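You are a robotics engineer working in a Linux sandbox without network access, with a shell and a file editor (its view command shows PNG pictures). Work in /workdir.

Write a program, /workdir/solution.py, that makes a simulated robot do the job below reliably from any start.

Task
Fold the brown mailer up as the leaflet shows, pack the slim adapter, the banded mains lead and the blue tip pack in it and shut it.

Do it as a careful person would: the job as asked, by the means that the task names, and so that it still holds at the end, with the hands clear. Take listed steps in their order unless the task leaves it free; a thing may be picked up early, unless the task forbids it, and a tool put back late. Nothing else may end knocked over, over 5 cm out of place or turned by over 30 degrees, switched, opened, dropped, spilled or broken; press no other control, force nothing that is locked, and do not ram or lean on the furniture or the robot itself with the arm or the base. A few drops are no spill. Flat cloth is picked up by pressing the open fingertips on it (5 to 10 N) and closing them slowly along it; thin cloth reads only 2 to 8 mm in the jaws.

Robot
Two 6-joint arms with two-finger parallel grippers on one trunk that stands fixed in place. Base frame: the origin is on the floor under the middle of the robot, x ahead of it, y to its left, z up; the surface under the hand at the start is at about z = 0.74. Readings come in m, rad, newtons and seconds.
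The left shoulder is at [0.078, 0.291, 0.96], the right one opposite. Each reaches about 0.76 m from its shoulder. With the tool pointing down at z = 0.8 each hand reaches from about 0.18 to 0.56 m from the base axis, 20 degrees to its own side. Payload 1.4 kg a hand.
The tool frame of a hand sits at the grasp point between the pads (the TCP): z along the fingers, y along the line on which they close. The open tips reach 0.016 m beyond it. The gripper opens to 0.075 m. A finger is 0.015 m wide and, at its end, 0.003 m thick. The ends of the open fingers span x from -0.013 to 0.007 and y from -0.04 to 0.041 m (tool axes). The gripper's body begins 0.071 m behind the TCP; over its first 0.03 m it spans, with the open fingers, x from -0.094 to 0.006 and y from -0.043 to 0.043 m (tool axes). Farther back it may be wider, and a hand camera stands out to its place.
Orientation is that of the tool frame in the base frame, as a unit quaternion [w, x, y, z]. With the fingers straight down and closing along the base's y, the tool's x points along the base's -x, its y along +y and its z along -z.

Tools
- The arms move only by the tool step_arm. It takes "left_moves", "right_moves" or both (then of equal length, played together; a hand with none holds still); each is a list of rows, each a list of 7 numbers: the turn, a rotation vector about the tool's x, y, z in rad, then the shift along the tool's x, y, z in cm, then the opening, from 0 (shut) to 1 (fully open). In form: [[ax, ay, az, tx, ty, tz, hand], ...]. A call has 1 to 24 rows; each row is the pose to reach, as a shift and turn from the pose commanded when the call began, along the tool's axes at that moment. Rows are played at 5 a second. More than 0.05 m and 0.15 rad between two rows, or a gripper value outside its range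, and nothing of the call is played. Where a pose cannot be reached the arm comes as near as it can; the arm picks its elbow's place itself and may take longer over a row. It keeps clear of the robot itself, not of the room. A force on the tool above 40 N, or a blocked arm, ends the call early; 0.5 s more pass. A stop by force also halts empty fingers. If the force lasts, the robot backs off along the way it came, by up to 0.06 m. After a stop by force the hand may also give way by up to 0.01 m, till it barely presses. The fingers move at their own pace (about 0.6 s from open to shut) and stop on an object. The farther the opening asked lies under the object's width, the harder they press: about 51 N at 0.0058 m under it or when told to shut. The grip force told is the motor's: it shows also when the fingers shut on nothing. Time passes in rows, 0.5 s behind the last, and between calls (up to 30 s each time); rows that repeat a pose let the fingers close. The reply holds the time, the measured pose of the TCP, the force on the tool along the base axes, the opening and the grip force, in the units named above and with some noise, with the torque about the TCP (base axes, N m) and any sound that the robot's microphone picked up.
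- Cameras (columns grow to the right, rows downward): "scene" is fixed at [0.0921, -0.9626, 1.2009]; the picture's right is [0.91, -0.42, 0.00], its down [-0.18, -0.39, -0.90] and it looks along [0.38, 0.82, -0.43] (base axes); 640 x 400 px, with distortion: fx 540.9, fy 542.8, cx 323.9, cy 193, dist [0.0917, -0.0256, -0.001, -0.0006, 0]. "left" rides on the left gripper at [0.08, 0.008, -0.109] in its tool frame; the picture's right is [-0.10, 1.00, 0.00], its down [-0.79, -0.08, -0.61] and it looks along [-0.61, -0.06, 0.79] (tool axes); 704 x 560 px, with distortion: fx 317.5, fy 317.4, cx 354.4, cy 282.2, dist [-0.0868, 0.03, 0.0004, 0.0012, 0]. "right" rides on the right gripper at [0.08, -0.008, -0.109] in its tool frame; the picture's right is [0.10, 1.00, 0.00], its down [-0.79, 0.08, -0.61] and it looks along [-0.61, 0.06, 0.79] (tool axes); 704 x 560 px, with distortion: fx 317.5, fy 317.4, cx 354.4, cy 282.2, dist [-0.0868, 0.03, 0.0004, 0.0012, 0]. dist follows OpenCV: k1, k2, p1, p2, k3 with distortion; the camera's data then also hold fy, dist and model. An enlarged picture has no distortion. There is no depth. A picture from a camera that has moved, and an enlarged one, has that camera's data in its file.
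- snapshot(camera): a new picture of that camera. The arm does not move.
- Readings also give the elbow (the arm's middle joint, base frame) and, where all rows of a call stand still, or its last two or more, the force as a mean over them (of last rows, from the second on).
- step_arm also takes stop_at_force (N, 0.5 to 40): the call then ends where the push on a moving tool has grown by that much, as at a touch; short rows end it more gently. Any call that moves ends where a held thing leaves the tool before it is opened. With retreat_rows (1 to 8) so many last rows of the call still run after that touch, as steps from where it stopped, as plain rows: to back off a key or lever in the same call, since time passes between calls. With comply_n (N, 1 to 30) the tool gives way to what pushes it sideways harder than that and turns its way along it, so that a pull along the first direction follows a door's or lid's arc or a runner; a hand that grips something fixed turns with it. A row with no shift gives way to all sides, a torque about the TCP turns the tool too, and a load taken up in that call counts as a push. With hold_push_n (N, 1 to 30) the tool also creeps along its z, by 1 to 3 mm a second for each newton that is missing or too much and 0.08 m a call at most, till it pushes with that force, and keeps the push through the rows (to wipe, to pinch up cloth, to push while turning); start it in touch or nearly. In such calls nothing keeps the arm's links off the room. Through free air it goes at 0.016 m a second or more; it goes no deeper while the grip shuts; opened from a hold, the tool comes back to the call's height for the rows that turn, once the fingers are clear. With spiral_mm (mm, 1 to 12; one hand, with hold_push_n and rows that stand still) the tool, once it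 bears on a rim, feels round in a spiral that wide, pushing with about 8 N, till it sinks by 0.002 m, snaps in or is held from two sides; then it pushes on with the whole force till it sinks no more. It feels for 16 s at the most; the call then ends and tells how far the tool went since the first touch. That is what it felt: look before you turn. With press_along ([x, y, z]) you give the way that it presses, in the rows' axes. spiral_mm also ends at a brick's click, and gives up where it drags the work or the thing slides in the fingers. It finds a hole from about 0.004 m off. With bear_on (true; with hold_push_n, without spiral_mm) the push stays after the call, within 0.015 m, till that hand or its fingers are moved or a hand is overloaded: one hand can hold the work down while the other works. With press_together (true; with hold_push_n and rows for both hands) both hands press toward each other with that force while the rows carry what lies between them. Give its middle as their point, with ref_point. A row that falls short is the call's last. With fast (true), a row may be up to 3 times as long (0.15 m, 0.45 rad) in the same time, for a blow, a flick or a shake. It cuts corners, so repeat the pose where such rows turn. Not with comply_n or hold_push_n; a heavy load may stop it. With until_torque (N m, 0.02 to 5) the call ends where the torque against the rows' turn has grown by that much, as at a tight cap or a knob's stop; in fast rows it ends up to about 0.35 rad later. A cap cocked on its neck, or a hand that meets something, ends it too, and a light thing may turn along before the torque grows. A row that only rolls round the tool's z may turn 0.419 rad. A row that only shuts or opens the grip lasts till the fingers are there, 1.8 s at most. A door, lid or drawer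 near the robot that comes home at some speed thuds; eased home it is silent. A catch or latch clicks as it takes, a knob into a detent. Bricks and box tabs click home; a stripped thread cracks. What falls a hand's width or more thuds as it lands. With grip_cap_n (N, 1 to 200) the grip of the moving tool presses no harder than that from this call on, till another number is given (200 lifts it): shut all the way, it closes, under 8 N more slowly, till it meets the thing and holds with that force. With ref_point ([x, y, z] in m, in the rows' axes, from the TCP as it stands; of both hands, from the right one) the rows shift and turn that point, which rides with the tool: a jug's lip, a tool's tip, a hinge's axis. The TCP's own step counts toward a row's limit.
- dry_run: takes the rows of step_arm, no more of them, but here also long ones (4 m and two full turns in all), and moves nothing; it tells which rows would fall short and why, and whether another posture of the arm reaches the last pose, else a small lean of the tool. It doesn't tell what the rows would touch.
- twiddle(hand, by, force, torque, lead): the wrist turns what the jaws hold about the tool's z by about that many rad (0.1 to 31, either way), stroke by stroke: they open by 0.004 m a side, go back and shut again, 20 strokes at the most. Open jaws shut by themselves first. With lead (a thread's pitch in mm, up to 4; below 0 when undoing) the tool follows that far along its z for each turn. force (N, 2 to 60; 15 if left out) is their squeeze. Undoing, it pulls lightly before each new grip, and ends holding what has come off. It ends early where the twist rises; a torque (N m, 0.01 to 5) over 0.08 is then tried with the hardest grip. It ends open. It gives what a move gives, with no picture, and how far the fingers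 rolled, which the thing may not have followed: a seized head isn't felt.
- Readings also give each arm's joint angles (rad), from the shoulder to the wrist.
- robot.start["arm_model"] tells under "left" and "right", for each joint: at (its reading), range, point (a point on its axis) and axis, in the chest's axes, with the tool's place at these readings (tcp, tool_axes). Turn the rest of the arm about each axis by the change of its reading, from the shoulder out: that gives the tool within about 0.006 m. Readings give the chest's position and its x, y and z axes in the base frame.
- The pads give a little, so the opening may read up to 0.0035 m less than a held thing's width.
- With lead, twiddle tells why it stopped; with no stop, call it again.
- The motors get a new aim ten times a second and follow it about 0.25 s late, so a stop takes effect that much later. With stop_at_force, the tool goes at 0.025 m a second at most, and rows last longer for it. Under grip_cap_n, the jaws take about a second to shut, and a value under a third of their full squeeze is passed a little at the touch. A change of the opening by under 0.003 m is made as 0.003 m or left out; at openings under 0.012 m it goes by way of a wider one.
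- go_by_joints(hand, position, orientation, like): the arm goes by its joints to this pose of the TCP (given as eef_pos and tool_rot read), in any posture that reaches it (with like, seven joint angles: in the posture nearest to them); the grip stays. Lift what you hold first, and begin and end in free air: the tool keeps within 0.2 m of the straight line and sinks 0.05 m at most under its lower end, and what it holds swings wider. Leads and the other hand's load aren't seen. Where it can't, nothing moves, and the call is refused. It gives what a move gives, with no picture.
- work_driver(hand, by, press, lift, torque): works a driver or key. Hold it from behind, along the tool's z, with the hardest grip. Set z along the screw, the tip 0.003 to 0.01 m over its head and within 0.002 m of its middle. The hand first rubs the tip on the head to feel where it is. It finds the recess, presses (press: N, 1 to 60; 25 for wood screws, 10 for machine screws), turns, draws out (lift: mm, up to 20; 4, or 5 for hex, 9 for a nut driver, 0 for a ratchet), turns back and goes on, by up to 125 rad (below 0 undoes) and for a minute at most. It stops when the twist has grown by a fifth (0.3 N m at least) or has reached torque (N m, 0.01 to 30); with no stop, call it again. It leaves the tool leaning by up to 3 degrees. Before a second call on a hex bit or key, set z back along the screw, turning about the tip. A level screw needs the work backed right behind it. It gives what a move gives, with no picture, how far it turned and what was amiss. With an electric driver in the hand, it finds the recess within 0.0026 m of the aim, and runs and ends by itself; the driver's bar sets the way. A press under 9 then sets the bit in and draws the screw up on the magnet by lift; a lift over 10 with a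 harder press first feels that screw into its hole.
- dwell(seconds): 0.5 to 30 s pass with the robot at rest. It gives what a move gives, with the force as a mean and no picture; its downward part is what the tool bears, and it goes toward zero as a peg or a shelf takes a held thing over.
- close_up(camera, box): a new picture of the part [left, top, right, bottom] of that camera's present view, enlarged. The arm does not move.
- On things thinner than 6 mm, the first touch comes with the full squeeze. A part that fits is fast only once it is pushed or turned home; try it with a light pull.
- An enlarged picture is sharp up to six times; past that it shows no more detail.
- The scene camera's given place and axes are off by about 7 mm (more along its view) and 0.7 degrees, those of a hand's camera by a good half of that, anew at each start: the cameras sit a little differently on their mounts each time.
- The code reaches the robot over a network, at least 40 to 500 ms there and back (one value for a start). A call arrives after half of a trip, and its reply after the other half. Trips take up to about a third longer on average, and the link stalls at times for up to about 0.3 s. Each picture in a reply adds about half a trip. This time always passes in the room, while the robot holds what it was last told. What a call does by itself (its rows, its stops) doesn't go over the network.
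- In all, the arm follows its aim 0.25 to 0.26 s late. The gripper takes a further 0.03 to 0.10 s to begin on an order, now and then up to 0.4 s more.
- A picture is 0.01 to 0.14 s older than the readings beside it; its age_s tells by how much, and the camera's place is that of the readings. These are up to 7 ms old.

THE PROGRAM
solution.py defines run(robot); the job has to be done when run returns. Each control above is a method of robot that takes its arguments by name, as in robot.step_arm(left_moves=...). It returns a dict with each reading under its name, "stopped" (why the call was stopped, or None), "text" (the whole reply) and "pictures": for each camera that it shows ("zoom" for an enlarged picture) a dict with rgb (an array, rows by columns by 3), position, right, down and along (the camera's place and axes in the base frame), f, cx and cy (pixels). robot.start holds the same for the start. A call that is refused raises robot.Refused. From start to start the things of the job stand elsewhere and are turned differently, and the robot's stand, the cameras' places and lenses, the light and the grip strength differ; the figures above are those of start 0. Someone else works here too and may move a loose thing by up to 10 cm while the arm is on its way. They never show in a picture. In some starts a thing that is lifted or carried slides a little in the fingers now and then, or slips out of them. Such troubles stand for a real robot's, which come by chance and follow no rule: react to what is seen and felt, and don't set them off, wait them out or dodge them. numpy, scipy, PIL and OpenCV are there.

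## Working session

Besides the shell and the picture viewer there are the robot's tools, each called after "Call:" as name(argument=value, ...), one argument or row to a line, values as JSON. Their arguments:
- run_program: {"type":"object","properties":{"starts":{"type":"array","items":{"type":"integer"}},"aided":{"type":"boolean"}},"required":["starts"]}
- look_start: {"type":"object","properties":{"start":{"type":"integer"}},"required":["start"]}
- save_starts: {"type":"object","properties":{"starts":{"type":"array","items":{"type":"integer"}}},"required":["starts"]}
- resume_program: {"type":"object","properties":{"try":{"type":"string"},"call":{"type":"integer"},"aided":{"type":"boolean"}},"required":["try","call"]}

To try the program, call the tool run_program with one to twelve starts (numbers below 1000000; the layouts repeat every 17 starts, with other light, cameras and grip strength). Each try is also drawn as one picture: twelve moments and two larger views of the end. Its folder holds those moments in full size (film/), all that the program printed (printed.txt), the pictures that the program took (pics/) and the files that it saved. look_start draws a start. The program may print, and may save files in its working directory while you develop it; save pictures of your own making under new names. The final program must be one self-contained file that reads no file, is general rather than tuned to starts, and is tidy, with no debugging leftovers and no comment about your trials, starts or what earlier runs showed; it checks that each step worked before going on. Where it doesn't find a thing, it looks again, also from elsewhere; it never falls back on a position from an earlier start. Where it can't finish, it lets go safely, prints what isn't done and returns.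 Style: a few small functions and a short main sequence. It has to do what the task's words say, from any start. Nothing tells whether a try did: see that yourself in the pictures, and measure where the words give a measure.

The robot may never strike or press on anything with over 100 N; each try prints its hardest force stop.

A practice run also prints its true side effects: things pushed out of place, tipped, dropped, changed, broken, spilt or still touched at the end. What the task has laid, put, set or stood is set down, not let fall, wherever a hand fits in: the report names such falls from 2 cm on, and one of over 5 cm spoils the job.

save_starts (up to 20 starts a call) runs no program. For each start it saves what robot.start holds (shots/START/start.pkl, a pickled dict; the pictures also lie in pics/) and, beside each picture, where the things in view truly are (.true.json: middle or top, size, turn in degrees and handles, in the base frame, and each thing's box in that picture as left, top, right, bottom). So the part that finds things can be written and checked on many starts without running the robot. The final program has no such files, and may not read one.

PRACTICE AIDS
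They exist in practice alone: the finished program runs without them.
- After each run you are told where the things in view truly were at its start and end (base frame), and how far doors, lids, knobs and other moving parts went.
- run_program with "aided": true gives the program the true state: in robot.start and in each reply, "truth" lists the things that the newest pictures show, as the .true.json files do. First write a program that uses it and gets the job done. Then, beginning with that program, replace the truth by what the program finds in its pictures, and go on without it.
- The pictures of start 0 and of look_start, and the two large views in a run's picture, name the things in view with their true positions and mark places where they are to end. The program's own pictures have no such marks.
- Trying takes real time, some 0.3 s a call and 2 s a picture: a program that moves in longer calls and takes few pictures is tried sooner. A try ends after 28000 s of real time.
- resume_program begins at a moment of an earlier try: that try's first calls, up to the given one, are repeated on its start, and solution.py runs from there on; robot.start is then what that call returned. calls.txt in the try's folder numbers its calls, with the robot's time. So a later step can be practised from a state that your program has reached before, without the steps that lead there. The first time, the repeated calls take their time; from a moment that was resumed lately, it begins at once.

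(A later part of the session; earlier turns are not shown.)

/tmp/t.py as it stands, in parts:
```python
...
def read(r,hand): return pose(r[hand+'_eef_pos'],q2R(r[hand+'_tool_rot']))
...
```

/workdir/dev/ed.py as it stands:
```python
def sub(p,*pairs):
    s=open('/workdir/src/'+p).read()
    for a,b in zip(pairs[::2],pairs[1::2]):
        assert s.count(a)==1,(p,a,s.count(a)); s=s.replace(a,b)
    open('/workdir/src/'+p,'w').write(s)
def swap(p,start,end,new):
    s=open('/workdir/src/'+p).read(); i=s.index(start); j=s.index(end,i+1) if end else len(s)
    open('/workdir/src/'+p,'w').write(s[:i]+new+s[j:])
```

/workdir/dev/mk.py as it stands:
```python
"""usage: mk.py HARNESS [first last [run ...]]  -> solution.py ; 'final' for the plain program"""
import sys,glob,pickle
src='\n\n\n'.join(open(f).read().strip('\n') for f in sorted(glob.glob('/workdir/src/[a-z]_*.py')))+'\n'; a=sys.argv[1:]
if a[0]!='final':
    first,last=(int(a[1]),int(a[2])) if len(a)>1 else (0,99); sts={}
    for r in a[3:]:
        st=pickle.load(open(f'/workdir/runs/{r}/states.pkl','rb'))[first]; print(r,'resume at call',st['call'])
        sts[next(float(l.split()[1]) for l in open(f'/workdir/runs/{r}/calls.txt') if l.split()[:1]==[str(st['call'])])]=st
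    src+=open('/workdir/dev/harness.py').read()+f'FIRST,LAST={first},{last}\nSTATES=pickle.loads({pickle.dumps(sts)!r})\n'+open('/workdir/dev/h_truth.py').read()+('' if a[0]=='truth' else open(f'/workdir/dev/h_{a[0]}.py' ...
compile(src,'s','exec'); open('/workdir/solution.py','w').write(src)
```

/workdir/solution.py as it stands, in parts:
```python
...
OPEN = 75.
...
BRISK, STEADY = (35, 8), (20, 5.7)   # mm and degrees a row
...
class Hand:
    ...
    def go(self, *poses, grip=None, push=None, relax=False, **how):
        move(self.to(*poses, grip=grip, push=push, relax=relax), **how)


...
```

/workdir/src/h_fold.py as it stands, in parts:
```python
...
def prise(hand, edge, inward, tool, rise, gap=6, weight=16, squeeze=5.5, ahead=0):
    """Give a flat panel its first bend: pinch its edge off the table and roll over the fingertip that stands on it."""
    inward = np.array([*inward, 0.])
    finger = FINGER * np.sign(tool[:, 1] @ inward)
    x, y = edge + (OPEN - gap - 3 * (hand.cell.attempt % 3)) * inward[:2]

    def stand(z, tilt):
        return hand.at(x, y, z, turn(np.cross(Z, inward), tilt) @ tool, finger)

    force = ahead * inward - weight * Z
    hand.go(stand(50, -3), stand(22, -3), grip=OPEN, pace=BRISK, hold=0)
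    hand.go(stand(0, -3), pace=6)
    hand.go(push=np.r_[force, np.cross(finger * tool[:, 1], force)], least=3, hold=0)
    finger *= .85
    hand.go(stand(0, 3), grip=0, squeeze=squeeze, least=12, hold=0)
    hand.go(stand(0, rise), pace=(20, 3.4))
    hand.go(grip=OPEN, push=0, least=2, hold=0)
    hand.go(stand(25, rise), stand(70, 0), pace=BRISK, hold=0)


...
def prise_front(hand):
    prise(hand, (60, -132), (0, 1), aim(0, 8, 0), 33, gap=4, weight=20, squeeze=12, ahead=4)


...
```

Call:
run_program(
  starts=[31,26,32,17],
  aided=true,
)

```text
start 31: the program ran to its end; ended at 790 s after 360 calls; force stops 0; side effects: none; picture: runs/145_start31/film.png
truly, at the start (base frame, m): brown mailer middle [0.412, 0.002, 0.741], turned -98.0 degrees; slim adapter middle [0.333, 0.317, 0.753], turned -158.0 degrees; brown mailer inside top [0.416, 0.001, 0.743], turned -98.0 degrees; banded mains lead middle [0.585, 0.225, 0.749], turned 165.0 degrees; blue tip pack middle [0.345, -0.379, 0.749], turned 79.0 degrees; brown mailer right front ear middle [0.299, -0.113, 0.741], turned to -0.0 degrees (shut 90.0, open 0.0); brown mailer front wall middle [0.315, 0.015, 0.741], turned to 0.0 degrees (shut 90.0, open 0.0); brown mailer right outer wall middle [0.394, -0.135, 0.741], turned to 0.0 degrees (shut 90.0, open 0.0); brown mailer left front ear middle [0.333, 0.142, 0.741], turned to -0.0 degrees (shut 90.0, open 0.0); brown mailer right wall top middle [0.389, -0.172, 0.741], turned to 0.0 degrees (shut 90.0, open 0.0); brown mailer right inner wall middle [0.384, -0.208, 0.741], turned to 0.0 degrees (shut 90.0, open 0.0); brown mailer left outer wall middle [0.43, 0.138, 0.741], turned to 0.0 degrees (shut 90.0, open 0.0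); brown mailer left wall top middle [0.436, 0.175, 0.741], turned to 0.0 degrees (shut 90.0, open 0.0); brown mailer left inner wall middle [0.44, 0.211, 0.741], turned to 0.0 degrees (shut 90.0, open 0.0); brown mailer right back ear middle [0.491, -0.139, 0.741], turned to 0.0 degrees (shut 90.0, open 0.0); brown mailer back wall middle [0.509, -0.012, 0.741], turned to -0.0 degrees (shut 90.0, open 0.0)
truly, at the end (base frame, m): brown mailer middle [0.398, 0.035, 0.742], turned -89.0 degrees; brown mailer inside top [0.401, 0.035, 0.743], turned -89.0 degrees; banded mains lead middle [0.269, 0.529, 0.749], turned -178.0 degrees; blue tip pack middle [0.345, -0.379, 0.749], turned 79.0 degrees; brown mailer right front ear middle [0.303, -0.095, 0.742], turned to 0.7 degrees (shut 90.0, open 0.0); brown mailer right wall top middle [0.4, -0.14, 0.742], turned to 0.2 degrees (shut 90.0, open 0.0); brown mailer right inner wall middle [0.4, -0.176, 0.742], turned to -0.1 degrees (shut 90.0, open 0.0); brown mailer right outer wall middle [0.399, -0.102, 0.742], turned to 0.3 degrees (shut 90.0, open 0.0); brown mailer left wall top middle [0.395, 0.21, 0.742], turned to -0.1 degrees (shut 90.0, open 0.0); brown mailer left front ear middle [0.299, 0.163, 0.742], turned to 0.3 degrees (shut 90.0, open 0.0); brown mailer left inner wall middle [0.395, 0.247, 0.742], turned to -0.1 degrees (shut 90.0, open 0.0); brown mailer left outer wall middle [0.396, 0.173, 0.742], turned to 0.2 degrees (shut 90.0, open 0.0); brown mailer right back ear middle [0.496, -0.092, 0.742], turned to 0.1 degrees (shut 90.0, open 0.0); brown mailer left back ear middle [0.492, 0.165, 0.742], turned to 0.2 degrees (shut 90.0, open 0.0); brown mailer front wall middle [0.3, 0.034, 0.742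], turned to 0.1 degrees (shut 90.0, open 0.0); brown mailer back wall middle [0.496, 0.037, 0.742], turned to -0.1 degrees (shut 90.0, open 0.0)
truly, parts that move: brown mailer right front ear turns from 90 (shut) to 0 (open) degrees: -0 at the start, -0 to 0.7 on the way, 0.7 at the end; brown mailer front wall turns from 90 (shut) to 0 (open) degrees: 0 at the start, 0 to 7.6 on the way, 0.1 at the end; brown mailer right outer wall turns from 90 (shut) to 0 (open) degrees: 0 at the start, 0 to 0.4 on the way, 0.3 at the end; brown mailer left front ear turns from 90 (shut) to 0 (open) degrees: -0 at the start, -0 to 0.3 on the way, 0.3 at the end; brown mailer right wall top turns from 90 (shut) to 0 (open) degrees: 0 at the start, 0 to 0.4 on the way, 0.2 at the end; brown mailer right inner wall turns from 90 (shut) to 0 (open) degrees: 0 at the start, -0.1 to 0 on the way, -0.1 at the end; brown mailer left outer wall turns from 90 (shut) to 0 (open) degrees: 0 at the start, 0 to 0.3 on the way, 0.2 at the end; brown mailer left wall top turns from 90 (shut) to 0 (open) degrees: 0 at the start, -0.1 to 0.5 on the way, -0.1 at the end
cal 0.5 | set adapter 29 0,0,15,0 ok off -8,-3,-180 tilt0 | set lead 45 180,-25,15,0 ok off 1,4,2 tilt0 | drag -32,-38,8 | cal 0.8
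station 372,40 at 381,43,-91 gauge -10,10,1 [8, 10]
65 66 66 66 66 66 | 64 63 63 64 63 63 | 64 63 63 64 63 64 | 65 65 64 64 66 64 | 62 62 63 61 62 63 | 61 60 62 60 62 62
388,45,-88
t 790 calls 360 real 867

start 26: the program ran to its end; ended at 691 s after 360 calls; force stops 0; side effects: none; picture: runs/145_start26/film.png
truly, at the start (base frame, m): brown mailer middle [0.352, -0.076, 0.741], turned -104.0 degrees; slim adapter middle [0.37, 0.348, 0.753], turned -65.0 degrees; brown mailer inside top [0.356, -0.077, 0.743], turned -104.0 degrees; banded mains lead middle [0.645, 0.092, 0.749], turned 14.0 degrees; blue tip pack middle [0.432, -0.449, 0.749], turned -12.0 degrees; brown mailer right outer wall middle [0.319, -0.21, 0.741], turned to 0.0 degrees (shut 90.0, open 0.0); brown mailer right back ear middle [0.415, -0.225, 0.741], turned to 0.0 degrees (shut 90.0, open 0.0); brown mailer right wall top middle [0.31, -0.246, 0.741], turned to 0.0 degrees (shut 90.0, open 0.0); brown mailer back wall middle [0.447, -0.1, 0.741], turned to -0.0 degrees (shut 90.0, open 0.0); brown mailer right front ear middle [0.227, -0.178, 0.741], turned to -0.0 degrees (shut 90.0, open 0.0); brown mailer right inner wall middle [0.301, -0.282, 0.741], turned to 0.0 degrees (shut 90.0, open 0.0); brown mailer front wall middle [0.257, -0.053, 0.741], turned to 0.0 degrees (shut 90.0, open 0.0); brown mailer right lid wing middle [0.514, -0.237, 0.741], turned to 0.0 degrees (shut 90.0, open 0.0); brown mailer left front ear middle [0.289, 0.072, 0.741], turned to -0.0 degrees (shut 90.0, open 0.0); brown mailer lid middle [0.541, -0.123, 0.741], turned to -0.0 degrees (shut 90.0, open 0.0); brown mailer left outer wall middle [0.385, 0.057, 0.741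], turned to 0.0 degrees (shut 90.0, open 0.0)
truly, at the end (base frame, m): brown mailer middle [0.383, -0.008, 0.742], turned -93.0 degrees; slim adapter middle [0.561, 0.272, 0.753], turned -60.0 degrees; brown mailer inside top [0.387, -0.008, 0.743], turned -93.0 degrees; banded mains lead middle [0.355, 0.428, 0.749], turned -33.0 degrees; blue tip pack middle [0.432, -0.449, 0.749], turned -12.0 degrees; brown mailer right wall top middle [0.373, -0.183, 0.742], turned to 0.2 degrees (shut 90.0, open 0.0); brown mailer right inner wall middle [0.371, -0.219, 0.742], turned to -0.0 degrees (shut 90.0, open 0.0); brown mailer right outer wall middle [0.375, -0.145, 0.742], turned to 0.1 degrees (shut 90.0, open 0.0); brown mailer right front ear middle [0.279, -0.131, 0.742], turned to 0.1 degrees (shut 90.0, open 0.0); brown mailer left wall top middle [0.392, 0.167, 0.742], turned to -0.0 degrees (shut 90.0, open 0.0); brown mailer left inner wall middle [0.395, 0.203, 0.742], turned to -0.1 degrees (shut 90.0, open 0.0); brown mailer left front ear middle [0.293, 0.126, 0.742], turned to 0.4 degrees (shut 90.0, open 0.0); brown mailer left outer wall middle [0.39, 0.129, 0.742], turned to 0.4 degrees (shut 90.0, open 0.0); brown mailer right back ear middle [0.472, -0.142, 0.742], turned to 0.1 degrees (shut 90.0, open 0.0); brown mailer left back ear middle [0.486, 0.115, 0.742], turned to 0.1 degrees (shut 90.0, open 0.0); brown mailer front wall middle [0.285, -0.003, 0.742], turned to 0.3 degrees (shut 90.0, open 0.0)
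truly, parts that move: brown mailer right outer wall turns from 90 (shut) to 0 (open) degrees: 0 at the start, -0.1 to 0.4 on the way, 0.1 at the end; brown mailer right back ear turns from 90 (shut) to 0 (open) degrees: 0 at the start, 0 to 0.2 on the way, 0.1 at the end; brown mailer right wall top turns from 90 (shut) to 0 (open) degrees: 0 at the start, 0 to 0.4 on the way, 0.2 at the end; brown mailer back wall turns from 90 (shut) to 0 (open) degrees: -0 at the start, -0.1 to -0 on the way, -0.1 at the end; brown mailer right front ear turns from 90 (shut) to 0 (open) degrees: -0 at the start, -0 to 0.1 on the way, 0.1 at the end; brown mailer right inner wall turns from 90 (shut) to 0 (open) degrees: 0 at the start, 0 to 0 on the way, -0 at the end; brown mailer front wall turns from 90 (shut) to 0 (open) degrees: 0 at the start, 0 to 7.6 on the way, 0.3 at the end; brown mailer right lid wing turns from 90 (shut) to 0 (open) degrees: 0 at the start, 0 to 0.1 on the way, 0.1 at the end
cal 0.5 | set adapter 29 180,-25,15,0 ok off -6,4,180 tilt0 | set lead 45 0,-25,45,0 ok off 7,-9,-3 tilt0 | drag -81,9,14 | cal 0.6
station 385,0 at 387,-8,-91 gauge 5,0,0 [8, 10]
21 69 68 70 70 69 | 69 69 69 69 68 70 | 69 68 69 34 69 70 | 66 66 66 66 68 67 | 66 68 66 68 68 68 | 66 66 67 68 68 67
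388,-8,-93
t 691 calls 360 real 827

start 32: the program ran to its end; ended at 766 s after 402 calls; force stops 1, the hardest at 40 N; side effects: none; picture: runs/145_start32/film.png
truly, at the start (base frame, m): brown mailer middle [0.364, 0.13, 0.741], turned -119.0 degrees; slim adapter middle [0.307, 0.48, 0.753], turned -176.0 degrees; brown mailer inside top [0.367, 0.128, 0.743], turned -119.0 degrees; banded mains lead middle [0.466, 0.464, 0.749], turned 108.0 degrees; blue tip pack middle [0.368, -0.137, 0.749], turned 19.0 degrees; brown mailer right outer wall middle [0.297, 0.009, 0.741], turned to 0.0 degrees (shut 90.0, open 0.0); brown mailer right front ear middle [0.217, 0.064, 0.741], turned to -0.0 degrees (shut 90.0, open 0.0); brown mailer right wall top middle [0.279, -0.023, 0.741], turned to 0.0 degrees (shut 90.0, open 0.0); brown mailer right inner wall middle [0.261, -0.056, 0.741], turned to 0.0 degrees (shut 90.0, open 0.0); brown mailer front wall middle [0.278, 0.177, 0.741], turned to 0.0 degrees (shut 90.0, open 0.0); brown mailer right back ear middle [0.386, -0.03, 0.741], turned to 0.0 degrees (shut 90.0, open 0.0); brown mailer back wall middle [0.45, 0.082, 0.741], turned to -0.0 degrees (shut 90.0, open 0.0); brown mailer left front ear middle [0.341, 0.289, 0.741], turned to -0.0 degrees (shut 90.0, open 0.0); brown mailer right lid wing middle [0.478, -0.067, 0.741], turned to 0.0 degrees (shut 90.0, open 0.0); brown mailer left outer wall middle [0.43, 0.25, 0.741], turned to 0.0 degrees (shut 90.0, open 0.0); brown mailer left wall top middle [0.448, 0.283, 0.741], turned to 0.0 degrees (shut 90.0, open 0.0)
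truly, at the end (base frame, m): brown mailer middle [0.363, 0.085, 0.742], turned -87.0 degrees; slim adapter middle [0.303, 0.53, 0.753], turned -90.0 degrees; brown mailer inside top [0.367, 0.085, 0.743], turned -87.0 degrees; banded mains lead middle [0.54, 0.37, 0.749], turned -32.0 degrees; blue tip pack middle [0.386, -0.358, 0.749], turned 1.0 degrees; brown mailer left wall top middle [0.356, 0.259, 0.742], turned to -0.2 degrees (shut 90.0, open 0.0); brown mailer left inner wall middle [0.354, 0.296, 0.742], turned to -0.1 degrees (shut 90.0, open 0.0); brown mailer left outer wall middle [0.357, 0.222, 0.742], turned to 0.3 degrees (shut 90.0, open 0.0); brown mailer right wall top middle [0.371, -0.09, 0.742], turned to -0.2 degrees (shut 90.0, open 0.0); brown mailer left front ear middle [0.261, 0.209, 0.742], turned to 0.2 degrees (shut 90.0, open 0.0); brown mailer right inner wall middle [0.373, -0.127, 0.742], turned to 0.1 degrees (shut 90.0, open 0.0); brown mailer right front ear middle [0.273, -0.048, 0.742], turned to 0.5 degrees (shut 90.0, open 0.0); brown mailer right outer wall middle [0.37, -0.053, 0.742], turned to 0.0 degrees (shut 90.0, open 0.0); brown mailer left back ear middle [0.454, 0.218, 0.742], turned to 0.2 degrees (shut 90.0, open 0.0); brown mailer right back ear middle [0.466, -0.04, 0.742], turned to 0.1 degrees (shut 90.0, open 0.0); brown mailer front wall middle [0.266, 0.08, 0.742], turned to 0.1 degrees (shut 90.0, open 0.0)
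truly, parts that move: brown mailer right outer wall turns from 90 (shut) to 0 (open) degrees: 0 at the start, 0 to 0.3 on the way, 0 at the end; brown mailer right front ear turns from 90 (shut) to 0 (open) degrees: -0 at the start, -0 to 0.5 on the way, 0.5 at the end; brown mailer right wall top turns from 90 (shut) to 0 (open) degrees: 0 at the start, -0.2 to 0 on the way, -0.2 at the end; brown mailer right inner wall turns from 90 (shut) to 0 (open) degrees: 0 at the start, 0 to 0.3 on the way, 0.1 at the end; brown mailer front wall turns from 90 (shut) to 0 (open) degrees: 0 at the start, 0 to 7.4 on the way, 0.1 at the end; brown mailer right back ear turns from 90 (shut) to 0 (open) degrees: 0 at the start, -0.1 to 0.1 on the way, 0.1 at the end; brown mailer back wall turns from 90 (shut) to 0 (open) degrees: -0 at the start, -0.2 to -0 on the way, -0.2 at the end; brown mailer left front ear turns from 90 (shut) to 0 (open) degrees: -0 at the start, -0 to 0.3 on the way, 0.2 at the end
cal 0.3 | set adapter 29 0,-25,15,0 ok off -3,3,180 tilt0 | set lead 45 0,-25,15,0 ok off -4,-6,-2 tilt0 | set pack 61 0,0,15,0 ok off -3,1,1 tilt0 | drag 46,23,29 | cal 0.6 | drag 12,2,6 | cal 0.5
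station 365,80 at 369,82,-91 gauge 5,1,0 [8, 10, 10]
70 67 70 69 70 67 | 66 66 68 65 66 64 | 64 64 64 64 65 64 | 68 68 67 68 T 66 | 63 64 66 64 62 62 | 63 61 62 64 61 60
368,86,-87
t 766 calls 402 real 868

start 17: the program ran to its end; ended at 775 s after 385 calls; force stops 0; side effects: none; picture: runs/145_start17/film.png
truly, at the start (base frame, m): brown mailer middle [0.366, -0.027, 0.741], turned -78.0 degrees; slim adapter middle [0.411, 0.278, 0.753], turned -7.0 degrees; brown mailer inside top [0.37, -0.026, 0.743], turned -78.0 degrees; banded mains lead middle [0.544, 0.354, 0.749], turned -165.0 degrees; blue tip pack middle [0.369, -0.336, 0.749], turned -59.0 degrees; brown mailer right front ear middle [0.299, -0.173, 0.741], turned to -0.0 degrees (shut 90.0, open 0.0); brown mailer front wall middle [0.27, -0.047, 0.741], turned to 0.0 degrees (shut 90.0, open 0.0); brown mailer right outer wall middle [0.395, -0.161, 0.741], turned to 0.0 degrees (shut 90.0, open 0.0); brown mailer right wall top middle [0.403, -0.197, 0.741], turned to 0.0 degrees (shut 90.0, open 0.0); brown mailer left wall top middle [0.328, 0.144, 0.741], turned to 0.0 degrees (shut 90.0, open 0.0); brown mailer left inner wall middle [0.321, 0.18, 0.741], turned to 0.0 degrees (shut 90.0, open 0.0); brown mailer left outer wall middle [0.336, 0.108, 0.741], turned to 0.0 degrees (shut 90.0, open 0.0); brown mailer right inner wall middle [0.411, -0.233, 0.741], turned to 0.0 degrees (shut 90.0, open 0.0); brown mailer left front ear middle [0.244, 0.079, 0.741], turned to -0.0 degrees (shut 90.0, open 0.0); brown mailer right back ear middle [0.488, -0.132, 0.741], turned to 0.0 degrees (shut 90.0, open 0.0); brown mailer left back ear middle [0.433,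 0.12, 0.741], turned to 0.0 degrees (shut 90.0, open 0.0)
truly, at the end (base frame, m): brown mailer middle [0.376, 0.017, 0.742], turned -89.0 degrees; slim adapter middle [0.346, 0.455, 0.753], turned 89.0 degrees; brown mailer inside top [0.38, 0.017, 0.743], turned -89.0 degrees; banded mains lead middle [0.544, 0.354, 0.749], turned -165.0 degrees; blue tip pack middle [0.383, -0.436, 0.749], turned -92.0 degrees; brown mailer right wall top middle [0.378, -0.157, 0.742], turned to 0.2 degrees (shut 90.0, open 0.0); brown mailer right outer wall middle [0.377, -0.12, 0.742], turned to 0.0 degrees (shut 90.0, open 0.0); brown mailer right inner wall middle [0.378, -0.194, 0.742], turned to -0.1 degrees (shut 90.0, open 0.0); brown mailer right front ear middle [0.28, -0.112, 0.742], turned to 0.2 degrees (shut 90.0, open 0.0); brown mailer left wall top middle [0.374, 0.192, 0.742], turned to -0.0 degrees (shut 90.0, open 0.0); brown mailer left inner wall middle [0.373, 0.229, 0.742], turned to -0.1 degrees (shut 90.0, open 0.0); brown mailer left outer wall middle [0.374, 0.155, 0.742], turned to 0.2 degrees (shut 90.0, open 0.0); brown mailer left front ear middle [0.278, 0.145, 0.742], turned to 0.3 degrees (shut 90.0, open 0.0); brown mailer right back ear middle [0.474, -0.11, 0.742], turned to 0.0 degrees (shut 90.0, open 0.0); brown mailer left back ear middle [0.471, 0.147, 0.742], turned to 0.2 degrees (shut 90.0, open 0.0); brown mailer front wall middle [0.278, 0.016, 0.742], turned to 0.1 degrees (shut 90.0, open 0.0)
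truly, parts that move: brown mailer right front ear turns from 90 (shut) to 0 (open) degrees: -0 at the start, -0 to 0.2 on the way, 0.2 at the end; brown mailer front wall turns from 90 (shut) to 0 (open) degrees: 0 at the start, 0 to 9.6 on the way, 0.1 at the end; brown mailer right outer wall turns from 90 (shut) to 0 (open) degrees: 0 at the start, 0 to 0.2 on the way, 0 at the end; brown mailer right wall top turns from 90 (shut) to 0 (open) degrees: 0 at the start, 0 to 0.4 on the way, 0.2 at the end; brown mailer left wall top turns from 90 (shut) to 0 (open) degrees: 0 at the start, 0 to 0.5 on the way, -0 at the end; brown mailer left inner wall turns from 90 (shut) to 0 (open) degrees: 0 at the start, -0.1 to 0 on the way, -0.1 at the end; brown mailer left outer wall turns from 90 (shut) to 0 (open) degrees: 0 at the start, 0 to 0.2 on the way, 0.2 at the end; brown mailer right inner wall turns from 90 (shut) to 0 (open) degrees: 0 at the start, -0.1 to 0 on the way, -0.1 at the end
cal 0.8 | set adapter 29 0,-25,15,0 ok off -1,3,1 tilt0 | set pack 45 180,0,15,0 ok off 2,-7,-180 tilt0 | drag -26,25,-15 | cal 0.6 | drag -30,5,1 | cal 0.8
station 380,20 at 381,12,-91 gauge -7,-9,-2 [8, 10, 10]
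66 66 69 70 69 68 | 63 63 69 69 68 69 | 62 63 69 69 69 71 | 65 23 67 68 67 66 | 63 18 67 68 66 67 | 64 66 67 68 67 69
369,9,-92
t 775 calls 385 real 921
```

```bash
cd /workdir; python3 - <<'E'
exec(open('dev/ed.py').read())
sub('h_fold.py','hand.go(stand(50, -3), stand(22, -3), grip=OPEN, pace=BRISK, hold=0)','hand.go(stand(50, -4), stand(22, -4), grip=OPEN, pace=BRISK, hold=0)',
 'hand.go(stand(0, -3), pace=6)','hand.go(stand(0, -4), pace=6)','squeeze=squeeze, least=12, hold=0)','squeeze=squeeze, least=14, hold=0)','33, gap=4, weight','33, gap=5, weight')
E
diff -r src dev/src_v139; python3 dev/mk.py final; tail -5 solution.py; grep -n "truth\|pickle\|open(" solution.py
```

```text
diff -r src/h_fold.py dev/src_v139/h_fold.py
39c39
< def prise(hand, edge, inward, tool, rise, gap=6, weight=16, squeeze=5.5, ahead=0):
---
> def prise(hand, edge, inward, tool, rise, weight=16, squeeze=5.5, ahead=0):
43c43
<     x, y = edge + (OPEN - gap - 3 * (hand.cell.attempt % 3)) * inward[:2]
---
>     x, y = edge + (OPEN - 6 - 3 * hand.cell.attempt) * inward[:2]
49,50c49,50
<     hand.go(stand(50, -4), stand(22, -4), grip=OPEN, pace=BRISK, hold=0)
<     hand.go(stand(0, -4), pace=6)
---
>     hand.go(stand(50, -3), stand(22, -3), grip=OPEN, pace=BRISK, hold=0)
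>     hand.go(stand(0, -3), pace=6)
53c53
<     hand.go(stand(0, 3), grip=0, squeeze=squeeze, least=14, hold=0)
---
>     hand.go(stand(0, 3), grip=0, squeeze=squeeze, least=12, hold=0)
68c68
<     prise(hand, (60, -132), (0, 1), aim(0, 8, 0), 33, gap=5, weight=20, squeeze=12, ahead=4)
---
>     prise(hand, (60, -132), (0, 1), aim(0, 8, 0), 33, weight=20, squeeze=8.5, ahead=3)
        print('The mailer is folded, packed and shut.')
    except Trouble as trouble:
        with suppress(Trouble):
            let_go(cell)
        print(f'Stopped because {trouble}. The mailer is not {", not ".join(to_do)}.')
```

Call:
run_program(
  starts=[52,53,54,55,56,57,58,60,65,68],
)

```text
start 52: the program ran to its end; ended at 778 s after 514 calls; force stops 0; side effects: none; picture: runs/146_start52/film.png
truly, at the start (base frame, m): brown mailer middle [0.286, -0.053, 0.741], turned -58.0 degrees; slim adapter middle [0.378, 0.418, 0.753], turned -177.0 degrees; brown mailer inside top [0.29, -0.05, 0.743], turned -58.0 degrees; banded mains lead middle [0.322, 0.277, 0.749], turned -10.0 degrees; blue tip pack middle [0.323, -0.346, 0.749], turned -148.0 degrees; brown mailer left lid wing middle [0.389, 0.151, 0.741], turned to 0.0 degrees (shut 90.0, open 0.0); brown mailer right outer wall middle [0.359, -0.169, 0.741], turned to 0.0 degrees (shut 90.0, open 0.0); brown mailer left back ear middle [0.3, 0.108, 0.741], turned to 0.0 degrees (shut 90.0, open 0.0); brown mailer right wall top middle [0.379, -0.201, 0.741], turned to 0.0 degrees (shut 90.0, open 0.0); brown mailer right front ear middle [0.273, -0.213, 0.741], turned to -0.0 degrees (shut 90.0, open 0.0); brown mailer front wall middle [0.204, -0.105, 0.741], turned to 0.0 degrees (shut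 90.0, open 0.0); brown mailer right back ear middle [0.437, -0.11, 0.741], turned to 0.0 degrees (shut 90.0, open 0.0); brown mailer back wall middle [0.37, 0.0, 0.741], turned to -0.0 degrees (shut 90.0, open 0.0); brown mailer right inner wall middle [0.399, -0.232, 0.741], turned to 0.0 degrees (shut 90.0, open 0.0); brown mailer lid middle [0.451, 0.051, 0.741], turned to -0.0 degrees (shut 90.0, open 0.0); brown mailer left wall top middle [0.194, 0.096, 0.741], turned to 0.0 degrees (shut 90.0, open 0.0)
truly, at the end (base frame, m): brown mailer right wall top middle [0.379, -0.024, 0.81], turned to 89.8 degrees (shut 90.0, open 0.0); brown mailer left wall top middle [0.378, 0.177, 0.81], turned to 89.7 degrees (shut 90.0, open 0.0); brown mailer right front ear middle [0.344, -0.024, 0.775], turned to 89.6 degrees (shut 90.0, open 0.0); brown mailer right lid wing middle [0.38, -0.015, 0.782], turned to 91.8 degrees (shut 90.0, open 0.0); brown mailer right outer wall middle [0.379, -0.027, 0.776], turned to 89.6 degrees (shut 90.0, open 0.0); brown mailer left front ear middle [0.343, 0.177, 0.775], turned to 89.6 degrees (shut 90.0, open 0.0); brown mailer right inner wall middle [0.379, -0.02, 0.776], turned to 89.6 degrees (shut 90.0, open 0.0); brown mailer left outer wall middle [0.378, 0.18, 0.776], turned to 89.6 degrees (shut 90.0, open 0.0); brown mailer left lid wing middle [0.379, 0.168, 0.782], turned to 91.7 degrees (shut 90.0, open 0.0); brown mailer left inner wall middle [0.378, 0.173, 0.776], turned to 89.7 degrees (shut 90.0, open 0.0); brown mailer lid middle [0.379, 0.077, 0.807], turned to 91.2 degrees (shut 90.0, open 0.0); brown mailer front wall middle [0.314, 0.076, 0.775], turned to 89.3 degrees (shut 90.0, open 0.0); brown mailer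 tuck flap middle [0.317, 0.076, 0.774], turned to 88.5 degrees (shut 90.0, open 0.0); brown mailer back wall middle [0.442, 0.077, 0.776], turned to 91.0 degrees (shut 90.0, open 0.0); tape measure middle [0.395, 0.525, 0.773], turned -20.0 degrees; sticky notes middle [0.59, 0.39, 0.765], turned -104.0 degrees
truly, parts that move: brown mailer left lid wing turns from 90 (shut) to 0 (open) degrees: 0 at the start, 0 to 172 on the way, 91.7 at the end; brown mailer right outer wall turns from 90 (shut) to 0 (open) degrees: 0 at the start, -0.1 to 90.4 on the way, 89.6 at the end; brown mailer left back ear turns from 90 (shut) to 0 (open) degrees: 0 at the start, -0.1 to 172 on the way, 89.6 at the end; brown mailer right wall top turns from 90 (shut) to 0 (open) degrees: 0 at the start, -2.2 to 98.9 on the way, 89.8 at the end; brown mailer right front ear turns from 90 (shut) to 0 (open) degrees: -0 at the start, -74.9 to 161.6 on the way, 89.6 at the end; brown mailer front wall turns from 90 (shut) to 0 (open) degrees: 0 at the start, 0 to 160.6 on the way, 89.3 at the end; brown mailer right back ear turns from 90 (shut) to 0 (open) degrees: 0 at the start, 0 to 172 on the way, 89.6 at the end; brown mailer back wall turns from 90 (shut) to 0 (open) degrees: -0 at the start, -0.2 to 91.1 on the way, 91 at the end
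The mailer is folded, packed and shut.

start 53: the program ran to its end; ended at 877 s after 536 calls; force stops 0; side effects: none; picture: runs/146_start53/film.png
truly, at the start (base frame, m): brown mailer middle [0.336, -0.01, 0.741], turned -95.0 degrees; slim adapter middle [0.248, 0.276, 0.753], turned 60.0 degrees; brown mailer inside top [0.339, -0.01, 0.743], turned -95.0 degrees; banded mains lead middle [0.398, 0.32, 0.749], turned 82.0 degrees; blue tip pack middle [0.345, -0.441, 0.749], turned 60.0 degrees; brown mailer left outer wall middle [0.347, 0.127, 0.741], turned to 0.0 degrees (shut 90.0, open 0.0); brown mailer left front ear middle [0.25, 0.127, 0.741], turned to -0.0 degrees (shut 90.0, open 0.0); brown mailer left wall top middle [0.351, 0.165, 0.741], turned to 0.0 degrees (shut 90.0, open 0.0); brown mailer right front ear middle [0.228, -0.129, 0.741], turned to -0.0 degrees (shut 90.0, open 0.0); brown mailer right outer wall middle [0.324, -0.147, 0.741], turned to 0.0 degrees (shut 90.0, open 0.0); brown mailer front wall middle [0.238, -0.001, 0.741], turned to 0.0 degrees (shut 90.0, open 0.0); brown mailer left inner wall middle [0.354, 0.201, 0.741], turned to 0.0 degrees (shut 90.0, open 0.0); brown mailer right wall top middle [0.32, -0.184, 0.741], turned to 0.0 degrees (shut 90.0, open 0.0); brown mailer left back ear middle [0.443, 0.11, 0.741], turned to 0.0 degrees (shut 90.0, open 0.0); brown mailer right inner wall middle [0.317, -0.22, 0.741], turned to 0.0 degrees (shut 90.0, open 0.0); brown mailer right back ear middle [0.421, -0.146, 0.741], turned to 0.0 degrees (shut 90.0, open 0.0)
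truly, at the end (base frame, m): brown mailer right wall top middle [0.375, -0.022, 0.81], turned to 87.0 degrees (shut 90.0, open 0.0); brown mailer left wall top middle [0.37, 0.178, 0.809], turned to 93.4 degrees (shut 90.0, open 0.0); brown mailer right front ear middle [0.339, -0.023, 0.775], turned to 89.6 degrees (shut 90.0, open 0.0); brown mailer right lid wing middle [0.375, -0.013, 0.782], turned to 93.3 degrees (shut 90.0, open 0.0); brown mailer right outer wall middle [0.375, -0.026, 0.776], turned to 89.6 degrees (shut 90.0, open 0.0); brown mailer right inner wall middle [0.374, -0.019, 0.776], turned to 92.4 degrees (shut 90.0, open 0.0); brown mailer left front ear middle [0.334, 0.177, 0.775], turned to 89.6 degrees (shut 90.0, open 0.0); brown mailer left outer wall middle [0.37, 0.181, 0.776], turned to 89.6 degrees (shut 90.0, open 0.0); brown mailer left lid wing middle [0.371, 0.168, 0.782], turned to 93.3 degrees (shut 90.0, open 0.0); brown mailer left inner wall middle [0.37, 0.174, 0.776], turned to 86.0 degrees (shut 90.0, open 0.0); brown mailer lid middle [0.373, 0.078, 0.807], turned to 91.2 degrees (shut 90.0, open 0.0); brown mailer front wall middle [0.308, 0.076, 0.775], turned to 89.3 degrees (shut 90.0, open 0.0); brown mailer tuck flap middle [0.311, 0.076, 0.774], turned to 88.4 degrees (shut 90.0, open 0.0); brown mailer back wall middle [0.436, 0.079, 0.776], turned to 90.9 degrees (shut 90.0, open 0.0); tape measure middle [0.396, 0.524, 0.773], turned -20.0 degrees; sticky notes middle [0.59, 0.39, 0.765], turned -104.0 degrees
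truly, parts that move: brown mailer left outer wall turns from 90 (shut) to 0 (open) degrees: 0 at the start, -0.1 to 90.4 on the way, 89.6 at the end; brown mailer left front ear turns from 90 (shut) to 0 (open) degrees: -0 at the start, -72.4 to 161.3 on the way, 89.6 at the end; brown mailer left wall top turns from 90 (shut) to 0 (open) degrees: 0 at the start, -0.9 to 99.2 on the way, 93.4 at the end; brown mailer right front ear turns from 90 (shut) to 0 (open) degrees: -0 at the start, -72.4 to 160.8 on the way, 89.6 at the end; brown mailer right outer wall turns from 90 (shut) to 0 (open) degrees: 0 at the start, -0.1 to 90.4 on the way, 89.6 at the end; brown mailer front wall turns from 90 (shut) to 0 (open) degrees: 0 at the start, 0 to 160.1 on the way, 89.3 at the end; brown mailer left inner wall turns from 90 (shut) to 0 (open) degrees: 0 at the start, 0 to 102.6 on the way, 86 at the end; brown mailer right wall top turns from 90 (shut) to 0 (open) degrees: 0 at the start, -1.4 to 99.4 on the way, 87 at the end
The mailer is folded, packed and shut.

start 54: the program ran to its end; ended at 839 s after 516 calls; force stops 0; side effects: none; picture: runs/146_start54/film.png
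truly, at the start (base frame, m): brown mailer middle [0.364, 0.133, 0.741], turned -55.0 degrees; slim adapter middle [0.296, 0.535, 0.753], turned -3.0 degrees; brown mailer inside top [0.368, 0.135, 0.743], turned -55.0 degrees; banded mains lead middle [0.319, 0.426, 0.749], turned 30.0 degrees; blue tip pack middle [0.304, -0.165, 0.749], turned 117.0 degrees; brown mailer left inner wall middle [0.244, 0.307, 0.741], turned to 0.0 degrees (shut 90.0, open 0.0); leaflet middle [0.582, -0.33, 0.873], turned -99.0 degrees; brown mailer left wall top middle [0.265, 0.276, 0.741], turned to 0.0 degrees (shut 90.0, open 0.0); brown mailer left outer wall middle [0.286, 0.246, 0.741], turned to 0.0 degrees (shut 90.0, open 0.0); brown mailer left back ear middle [0.371, 0.294, 0.741], turned to 0.0 degrees (shut 90.0, open 0.0); brown mailer left lid wing middle [0.458, 0.341, 0.741], turned to 0.0 degrees (shut 90.0, open 0.0); brown mailer left front ear middle [0.212, 0.183, 0.741], turned to -0.0 degrees (shut 90.0, open 0.0); tape measure middle [0.395, 0.625, 0.773], turned -20.0 degrees; brown mailer right front ear middle [0.358, -0.028, 0.741], turned to -0.0 degrees (shut 90.0, open 0.0); brown mailer back wall middle [0.445, 0.189, 0.741], turned to -0.0 degrees (shut 90.0, open 0.0); brown mailer lid middle [0.524, 0.244, 0.741], turned to -0.0 degrees (shut 90.0, open 0.0)
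truly, at the end (base frame, m): brown mailer right wall top middle [0.359, -0.022, 0.81], turned to 87.6 degrees (shut 90.0, open 0.0); brown mailer left wall top middle [0.367, 0.178, 0.809], turned to 93.7 degrees (shut 90.0, open 0.0); brown mailer right front ear middle [0.324, -0.021, 0.775], turned to 89.6 degrees (shut 90.0, open 0.0); brown mailer left front ear middle [0.331, 0.179, 0.775], turned to 89.6 degrees (shut 90.0, open 0.0); brown mailer right outer wall middle [0.359, -0.025, 0.776], turned to 89.6 degrees (shut 90.0, open 0.0); brown mailer right lid wing middle [0.36, -0.013, 0.782], turned to 92.3 degrees (shut 90.0, open 0.0); brown mailer left outer wall middle [0.367, 0.182, 0.776], turned to 89.6 degrees (shut 90.0, open 0.0); brown mailer left lid wing middle [0.367, 0.169, 0.782], turned to 92.7 degrees (shut 90.0, open 0.0); brown mailer right inner wall middle [0.359, -0.018, 0.776], turned to 91.8 degrees (shut 90.0, open 0.0); brown mailer left inner wall middle [0.367, 0.174, 0.776], turned to 85.7 degrees (shut 90.0, open 0.0); brown mailer lid middle [0.363, 0.078, 0.807], turned to 91.2 degrees (shut 90.0, open 0.0); brown mailer front wall middle [0.299, 0.081, 0.775], turned to 89.3 degrees (shut 90.0, open 0.0); brown mailer tuck flap middle [0.302, 0.08, 0.774], turned to 88.4 degrees (shut 90.0, open 0.0); brown mailer back wall middle [0.426, 0.076, 0.776], turned to 90.9 degrees (shut 90.0, open 0.0); leaflet middle [0.582, -0.33, 0.873], turned -99.0 degrees; sticky notes middle [0.59, 0.49, 0.765], turned -104.0 degrees
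truly, parts that move: brown mailer left inner wall turns from 90 (shut) to 0 (open) degrees: 0 at the start, 0 to 100.4 on the way, 85.7 at the end; brown mailer left wall top turns from 90 (shut) to 0 (open) degrees: 0 at the start, -0.7 to 98.2 on the way, 93.7 at the end; brown mailer left outer wall turns from 90 (shut) to 0 (open) degrees: 0 at the start, -0.1 to 90.4 on the way, 89.6 at the end; brown mailer left back ear turns from 90 (shut) to 0 (open) degrees: 0 at the start, -0.1 to 172 on the way, 89.6 at the end; brown mailer left lid wing turns from 90 (shut) to 0 (open) degrees: 0 at the start, 0 to 172 on the way, 92.7 at the end; brown mailer left front ear turns from 90 (shut) to 0 (open) degrees: -0 at the start, -76.9 to 162.1 on the way, 89.6 at the end; brown mailer right front ear turns from 90 (shut) to 0 (open) degrees: -0 at the start, -76.9 to 158.6 on the way, 89.6 at the end; brown mailer back wall turns from 90 (shut) to 0 (open) degrees: -0 at the start, -0.2 to 91.1 on the way, 90.9 at the end
The mailer is folded, packed and shut.

start 55: the program ran to its end; ended at 1042 s after 561 calls; force stops 0; side effects: none; picture: runs/146_start55/film.png
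truly, at the start (base frame, m): brown mailer middle [0.407, -0.023, 0.741], turned -67.0 degrees; slim adapter middle [0.328, 0.297, 0.753], turned 65.0 degrees; brown mailer inside top [0.411, -0.021, 0.743], turned -67.0 degrees; banded mains lead middle [0.545, 0.308, 0.749], turned -49.0 degrees; blue tip pack middle [0.474, -0.341, 0.749], turned -38.0 degrees; brown mailer left inner wall middle [0.325, 0.173, 0.741], turned to 0.0 degrees (shut 90.0, open 0.0); brown mailer left wall top middle [0.339, 0.139, 0.741], turned to 0.0 degrees (shut 90.0, open 0.0); brown mailer left outer wall middle [0.354, 0.104, 0.741], turned to 0.0 degrees (shut 90.0, open 0.0); brown mailer left back ear middle [0.446, 0.133, 0.741], turned to 0.0 degrees (shut 90.0, open 0.0); brown mailer left front ear middle [0.268, 0.059, 0.741], turned to -0.0 degrees (shut 90.0, open 0.0); brown mailer front wall middle [0.317, -0.06, 0.741], turned to 0.0 degrees (shut 90.0, open 0.0); brown mailer left lid wing middle [0.542, 0.161, 0.741], turned to 0.0 degrees (shut 90.0, open 0.0); brown mailer right front ear middle [0.367, -0.179, 0.741], turned to -0.0 degrees (shut 90.0, open 0.0); brown mailer back wall middle [0.497, 0.015, 0.741], turned to -0.0 degrees (shut 90.0, open 0.0); brown mailer right outer wall middle [0.46, -0.15, 0.741], turned to 0.0 degrees (shut 90.0, open 0.0); brown mailer lid middle [0.586, 0.052, 0.741], turned to -0.0 degrees (shut 90.0, open 0.0)
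truly, at the end (base frame, m): brown mailer right wall top middle [0.39, -0.088, 0.81], turned to 87.3 degrees (shut 90.0, open 0.0); brown mailer left wall top middle [0.385, 0.112, 0.809], turned to 92.2 degrees (shut 90.0, open 0.0); brown mailer right front ear middle [0.354, -0.089, 0.775], turned to 89.6 degrees (shut 90.0, open 0.0); brown mailer right outer wall middle [0.39, -0.092, 0.776], turned to 89.6 degrees (shut 90.0, open 0.0); brown mailer right lid wing middle [0.39, -0.078, 0.782], turned to 94.2 degrees (shut 90.0, open 0.0); brown mailer left front ear middle [0.349, 0.111, 0.775], turned to 89.6 degrees (shut 90.0, open 0.0); brown mailer right inner wall middle [0.389, -0.084, 0.776], turned to 92.1 degrees (shut 90.0, open 0.0); brown mailer left outer wall middle [0.385, 0.115, 0.776], turned to 89.6 degrees (shut 90.0, open 0.0); brown mailer left lid wing middle [0.386, 0.102, 0.782], turned to 94.4 degrees (shut 90.0, open 0.0); brown mailer left inner wall middle [0.385, 0.108, 0.776], turned to 87.2 degrees (shut 90.0, open 0.0); brown mailer lid middle [0.388, 0.012, 0.807], turned to 91.5 degrees (shut 90.0, open 0.0); brown mailer front wall middle [0.323, 0.01, 0.775], turned to 89.3 degrees (shut 90.0, open 0.0); brown mailer tuck flap middle [0.326, 0.011, 0.774], turned to 88.1 degrees (shut 90.0, open 0.0); brown mailer back wall middle [0.451, 0.013, 0.776], turned to 90.6 degrees (shut 90.0, open 0.0); leaflet middle [0.711, -0.356, 0.873], turned -82.0 degrees
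truly, parts that move: brown mailer left inner wall turns from 90 (shut) to 0 (open) degrees: 0 at the start, 0 to 108.9 on the way, 87.2 at the end; brown mailer left wall top turns from 90 (shut) to 0 (open) degrees: 0 at the start, -0.8 to 99.3 on the way, 92.2 at the end; brown mailer left outer wall turns from 90 (shut) to 0 (open) degrees: 0 at the start, -0.1 to 90.4 on the way, 89.6 at the end; brown mailer left back ear turns from 90 (shut) to 0 (open) degrees: 0 at the start, 0 to 172 on the way, 89.6 at the end; brown mailer left front ear turns from 90 (shut) to 0 (open) degrees: -0 at the start, -76.4 to 163.1 on the way, 89.6 at the end; brown mailer front wall turns from 90 (shut) to 0 (open) degrees: 0 at the start, 0 to 160.9 on the way, 89.3 at the end; brown mailer left lid wing turns from 90 (shut) to 0 (open) degrees: 0 at the start, 0 to 172 on the way, 94.4 at the end; brown mailer right front ear turns from 90 (shut) to 0 (open) degrees: -0 at the start, -76.4 to 160.9 on the way, 89.6 at the end
The mailer is folded, packed and shut.

start 56: the program ran to its end; ended at 852 s after 533 calls; force stops 0; side effects: none; picture: runs/146_start56/film.png
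truly, at the start (base frame, m): brown mailer middle [0.426, -0.01, 0.741], turned -45.0 degrees; slim adapter middle [0.343, 0.263, 0.753], turned -17.0 degrees; brown mailer inside top [0.429, -0.007, 0.743], turned -45.0 degrees; banded mains lead middle [0.522, 0.371, 0.749], turned 173.0 degrees; blue tip pack middle [0.39, -0.286, 0.749], turned 1.0 degrees; brown mailer left back ear middle [0.404, 0.15, 0.741], turned to 0.0 degrees (shut 90.0, open 0.0); brown mailer left inner wall middle [0.277, 0.141, 0.741], turned to 0.0 degrees (shut 90.0, open 0.0); brown mailer left wall top middle [0.303, 0.115, 0.741], turned to 0.0 degrees (shut 90.0, open 0.0); brown mailer left outer wall middle [0.329, 0.088, 0.741], turned to 0.0 degrees (shut 90.0, open 0.0); brown mailer left front ear middle [0.266, 0.014, 0.741], turned to -0.0 degrees (shut 90.0, open 0.0); brown mailer front wall middle [0.356, -0.079, 0.741], turned to 0.0 degrees (shut 90.0, open 0.0); brown mailer left lid wing middle [0.482, 0.211, 0.741], turned to 0.0 degrees (shut 90.0, open 0.0); brown mailer back wall middle [0.496, 0.059, 0.741], turned to -0.0 degrees (shut 90.0, open 0.0); brown mailer right front ear middle [0.447, -0.17, 0.741], turned to -0.0 degrees (shut 90.0, open 0.0); brown mailer lid middle [0.564, 0.127, 0.741], turned to -0.0 degrees (shut 90.0, open 0.0); brown mailer right outer wall middle [0.522, -0.108, 0.741], turned to 0.0 degrees (shut 90.0, open 0.0)
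truly, at the end (base frame, m): brown mailer right wall top middle [0.392, -0.111, 0.81], turned to 88.5 degrees (shut 90.0, open 0.0); brown mailer left wall top middle [0.397, 0.089, 0.81], turned to 88.2 degrees (shut 90.0, open 0.0); brown mailer right front ear middle [0.357, -0.11, 0.775], turned to 89.6 degrees (shut 90.0, open 0.0); brown mailer right lid wing middle [0.393, -0.102, 0.782], turned to 92.5 degrees (shut 90.0, open 0.0); brown mailer right outer wall middle [0.392, -0.114, 0.776], turned to 89.6 degrees (shut 90.0, open 0.0); brown mailer left front ear middle [0.361, 0.09, 0.775], turned to 89.6 degrees (shut 90.0, open 0.0); brown mailer right inner wall middle [0.392, -0.107, 0.776], turned to 90.9 degrees (shut 90.0, open 0.0); brown mailer left outer wall middle [0.397, 0.093, 0.776], turned to 89.6 degrees (shut 90.0, open 0.0); brown mailer left lid wing middle [0.397, 0.08, 0.782], turned to 92.0 degrees (shut 90.0, open 0.0); brown mailer left inner wall middle [0.397, 0.086, 0.776], turned to 91.1 degrees (shut 90.0, open 0.0); brown mailer lid middle [0.395, -0.011, 0.807], turned to 91.4 degrees (shut 90.0, open 0.0); brown mailer front wall middle [0.33, -0.009, 0.775], turned to 89.3 degrees (shut 90.0, open 0.0); brown mailer tuck flap middle [0.333, -0.009, 0.774], turned to 88.2 degrees (shut 90.0, open 0.0); brown mailer back wall middle [0.458, -0.012, 0.776], turned to 90.7 degrees (shut 90.0, open 0.0); tape measure middle [0.498, 0.532, 0.773], turned -15.0 degrees; sticky notes middle [0.69, 0.39, 0.765], turned -104.0 degrees
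truly, parts that move: brown mailer left back ear turns from 90 (shut) to 0 (open) degrees: 0 at the start, -0.1 to 172 on the way, 89.6 at the end; brown mailer left inner wall turns from 90 (shut) to 0 (open) degrees: 0 at the start, 0 to 111 on the way, 91.1 at the end; brown mailer left wall top turns from 90 (shut) to 0 (open) degrees: 0 at the start, -1.3 to 99.7 on the way, 88.2 at the end; brown mailer left outer wall turns from 90 (shut) to 0 (open) degrees: 0 at the start, -0.1 to 90.4 on the way, 89.6 at the end; brown mailer left front ear turns from 90 (shut) to 0 (open) degrees: -0 at the start, -76.2 to 164.2 on the way, 89.6 at the end; brown mailer front wall turns from 90 (shut) to 0 (open) degrees: 0 at the start, 0 to 160.9 on the way, 89.3 at the end; brown mailer left lid wing turns from 90 (shut) to 0 (open) degrees: 0 at the start, 0 to 172 on the way, 92 at the end; brown mailer back wall turns from 90 (shut) to 0 (open) degrees: -0 at the start, -0.3 to 91.1 on the way, 90.7 at the end
The mailer is folded, packed and shut.

start 57: the program ran to its end; ended at 1028 s after 567 calls; force stops 0; side effects: none; picture: runs/146_start57/film.png
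truly, at the start (base frame, m): brown mailer middle [0.293, 0.021, 0.741], turned -98.0 degrees; slim adapter middle [0.328, 0.338, 0.753], turned -179.0 degrees; brown mailer inside top [0.297, 0.02, 0.743], turned -98.0 degrees; banded mains lead middle [0.469, 0.285, 0.749], turned -68.0 degrees; blue tip pack middle [0.294, -0.35, 0.749], turned -120.0 degrees; brown mailer right outer wall middle [0.274, -0.115, 0.741], turned to 0.0 degrees (shut 90.0, open 0.0); brown mailer right front ear middle [0.18, -0.093, 0.741], turned to -0.0 degrees (shut 90.0, open 0.0); brown mailer right wall top middle [0.269, -0.152, 0.741], turned to 0.0 degrees (shut 90.0, open 0.0); tape measure middle [0.395, 0.525, 0.773], turned -20.0 degrees; brown mailer front wall middle [0.197, 0.035, 0.741], turned to 0.0 degrees (shut 90.0, open 0.0); brown mailer right back ear middle [0.371, -0.12, 0.741], turned to 0.0 degrees (shut 90.0, open 0.0); brown mailer right inner wall middle [0.264, -0.189, 0.741], turned to 0.0 degrees (shut 90.0, open 0.0); brown mailer back wall middle [0.391, 0.007, 0.741], turned to -0.0 degrees (shut 90.0, open 0.0); brown mailer right lid wing middle [0.47, -0.123, 0.741], turned to 0.0 degrees (shut 90.0, open 0.0); brown mailer left outer wall middle [0.313, 0.157, 0.741], turned to 0.0 degrees (shut 90.0, open 0.0); brown mailer left front ear middle [0.216, 0.162, 0.741], turned to -0.0 degrees (shut 90.0, open 0.0)
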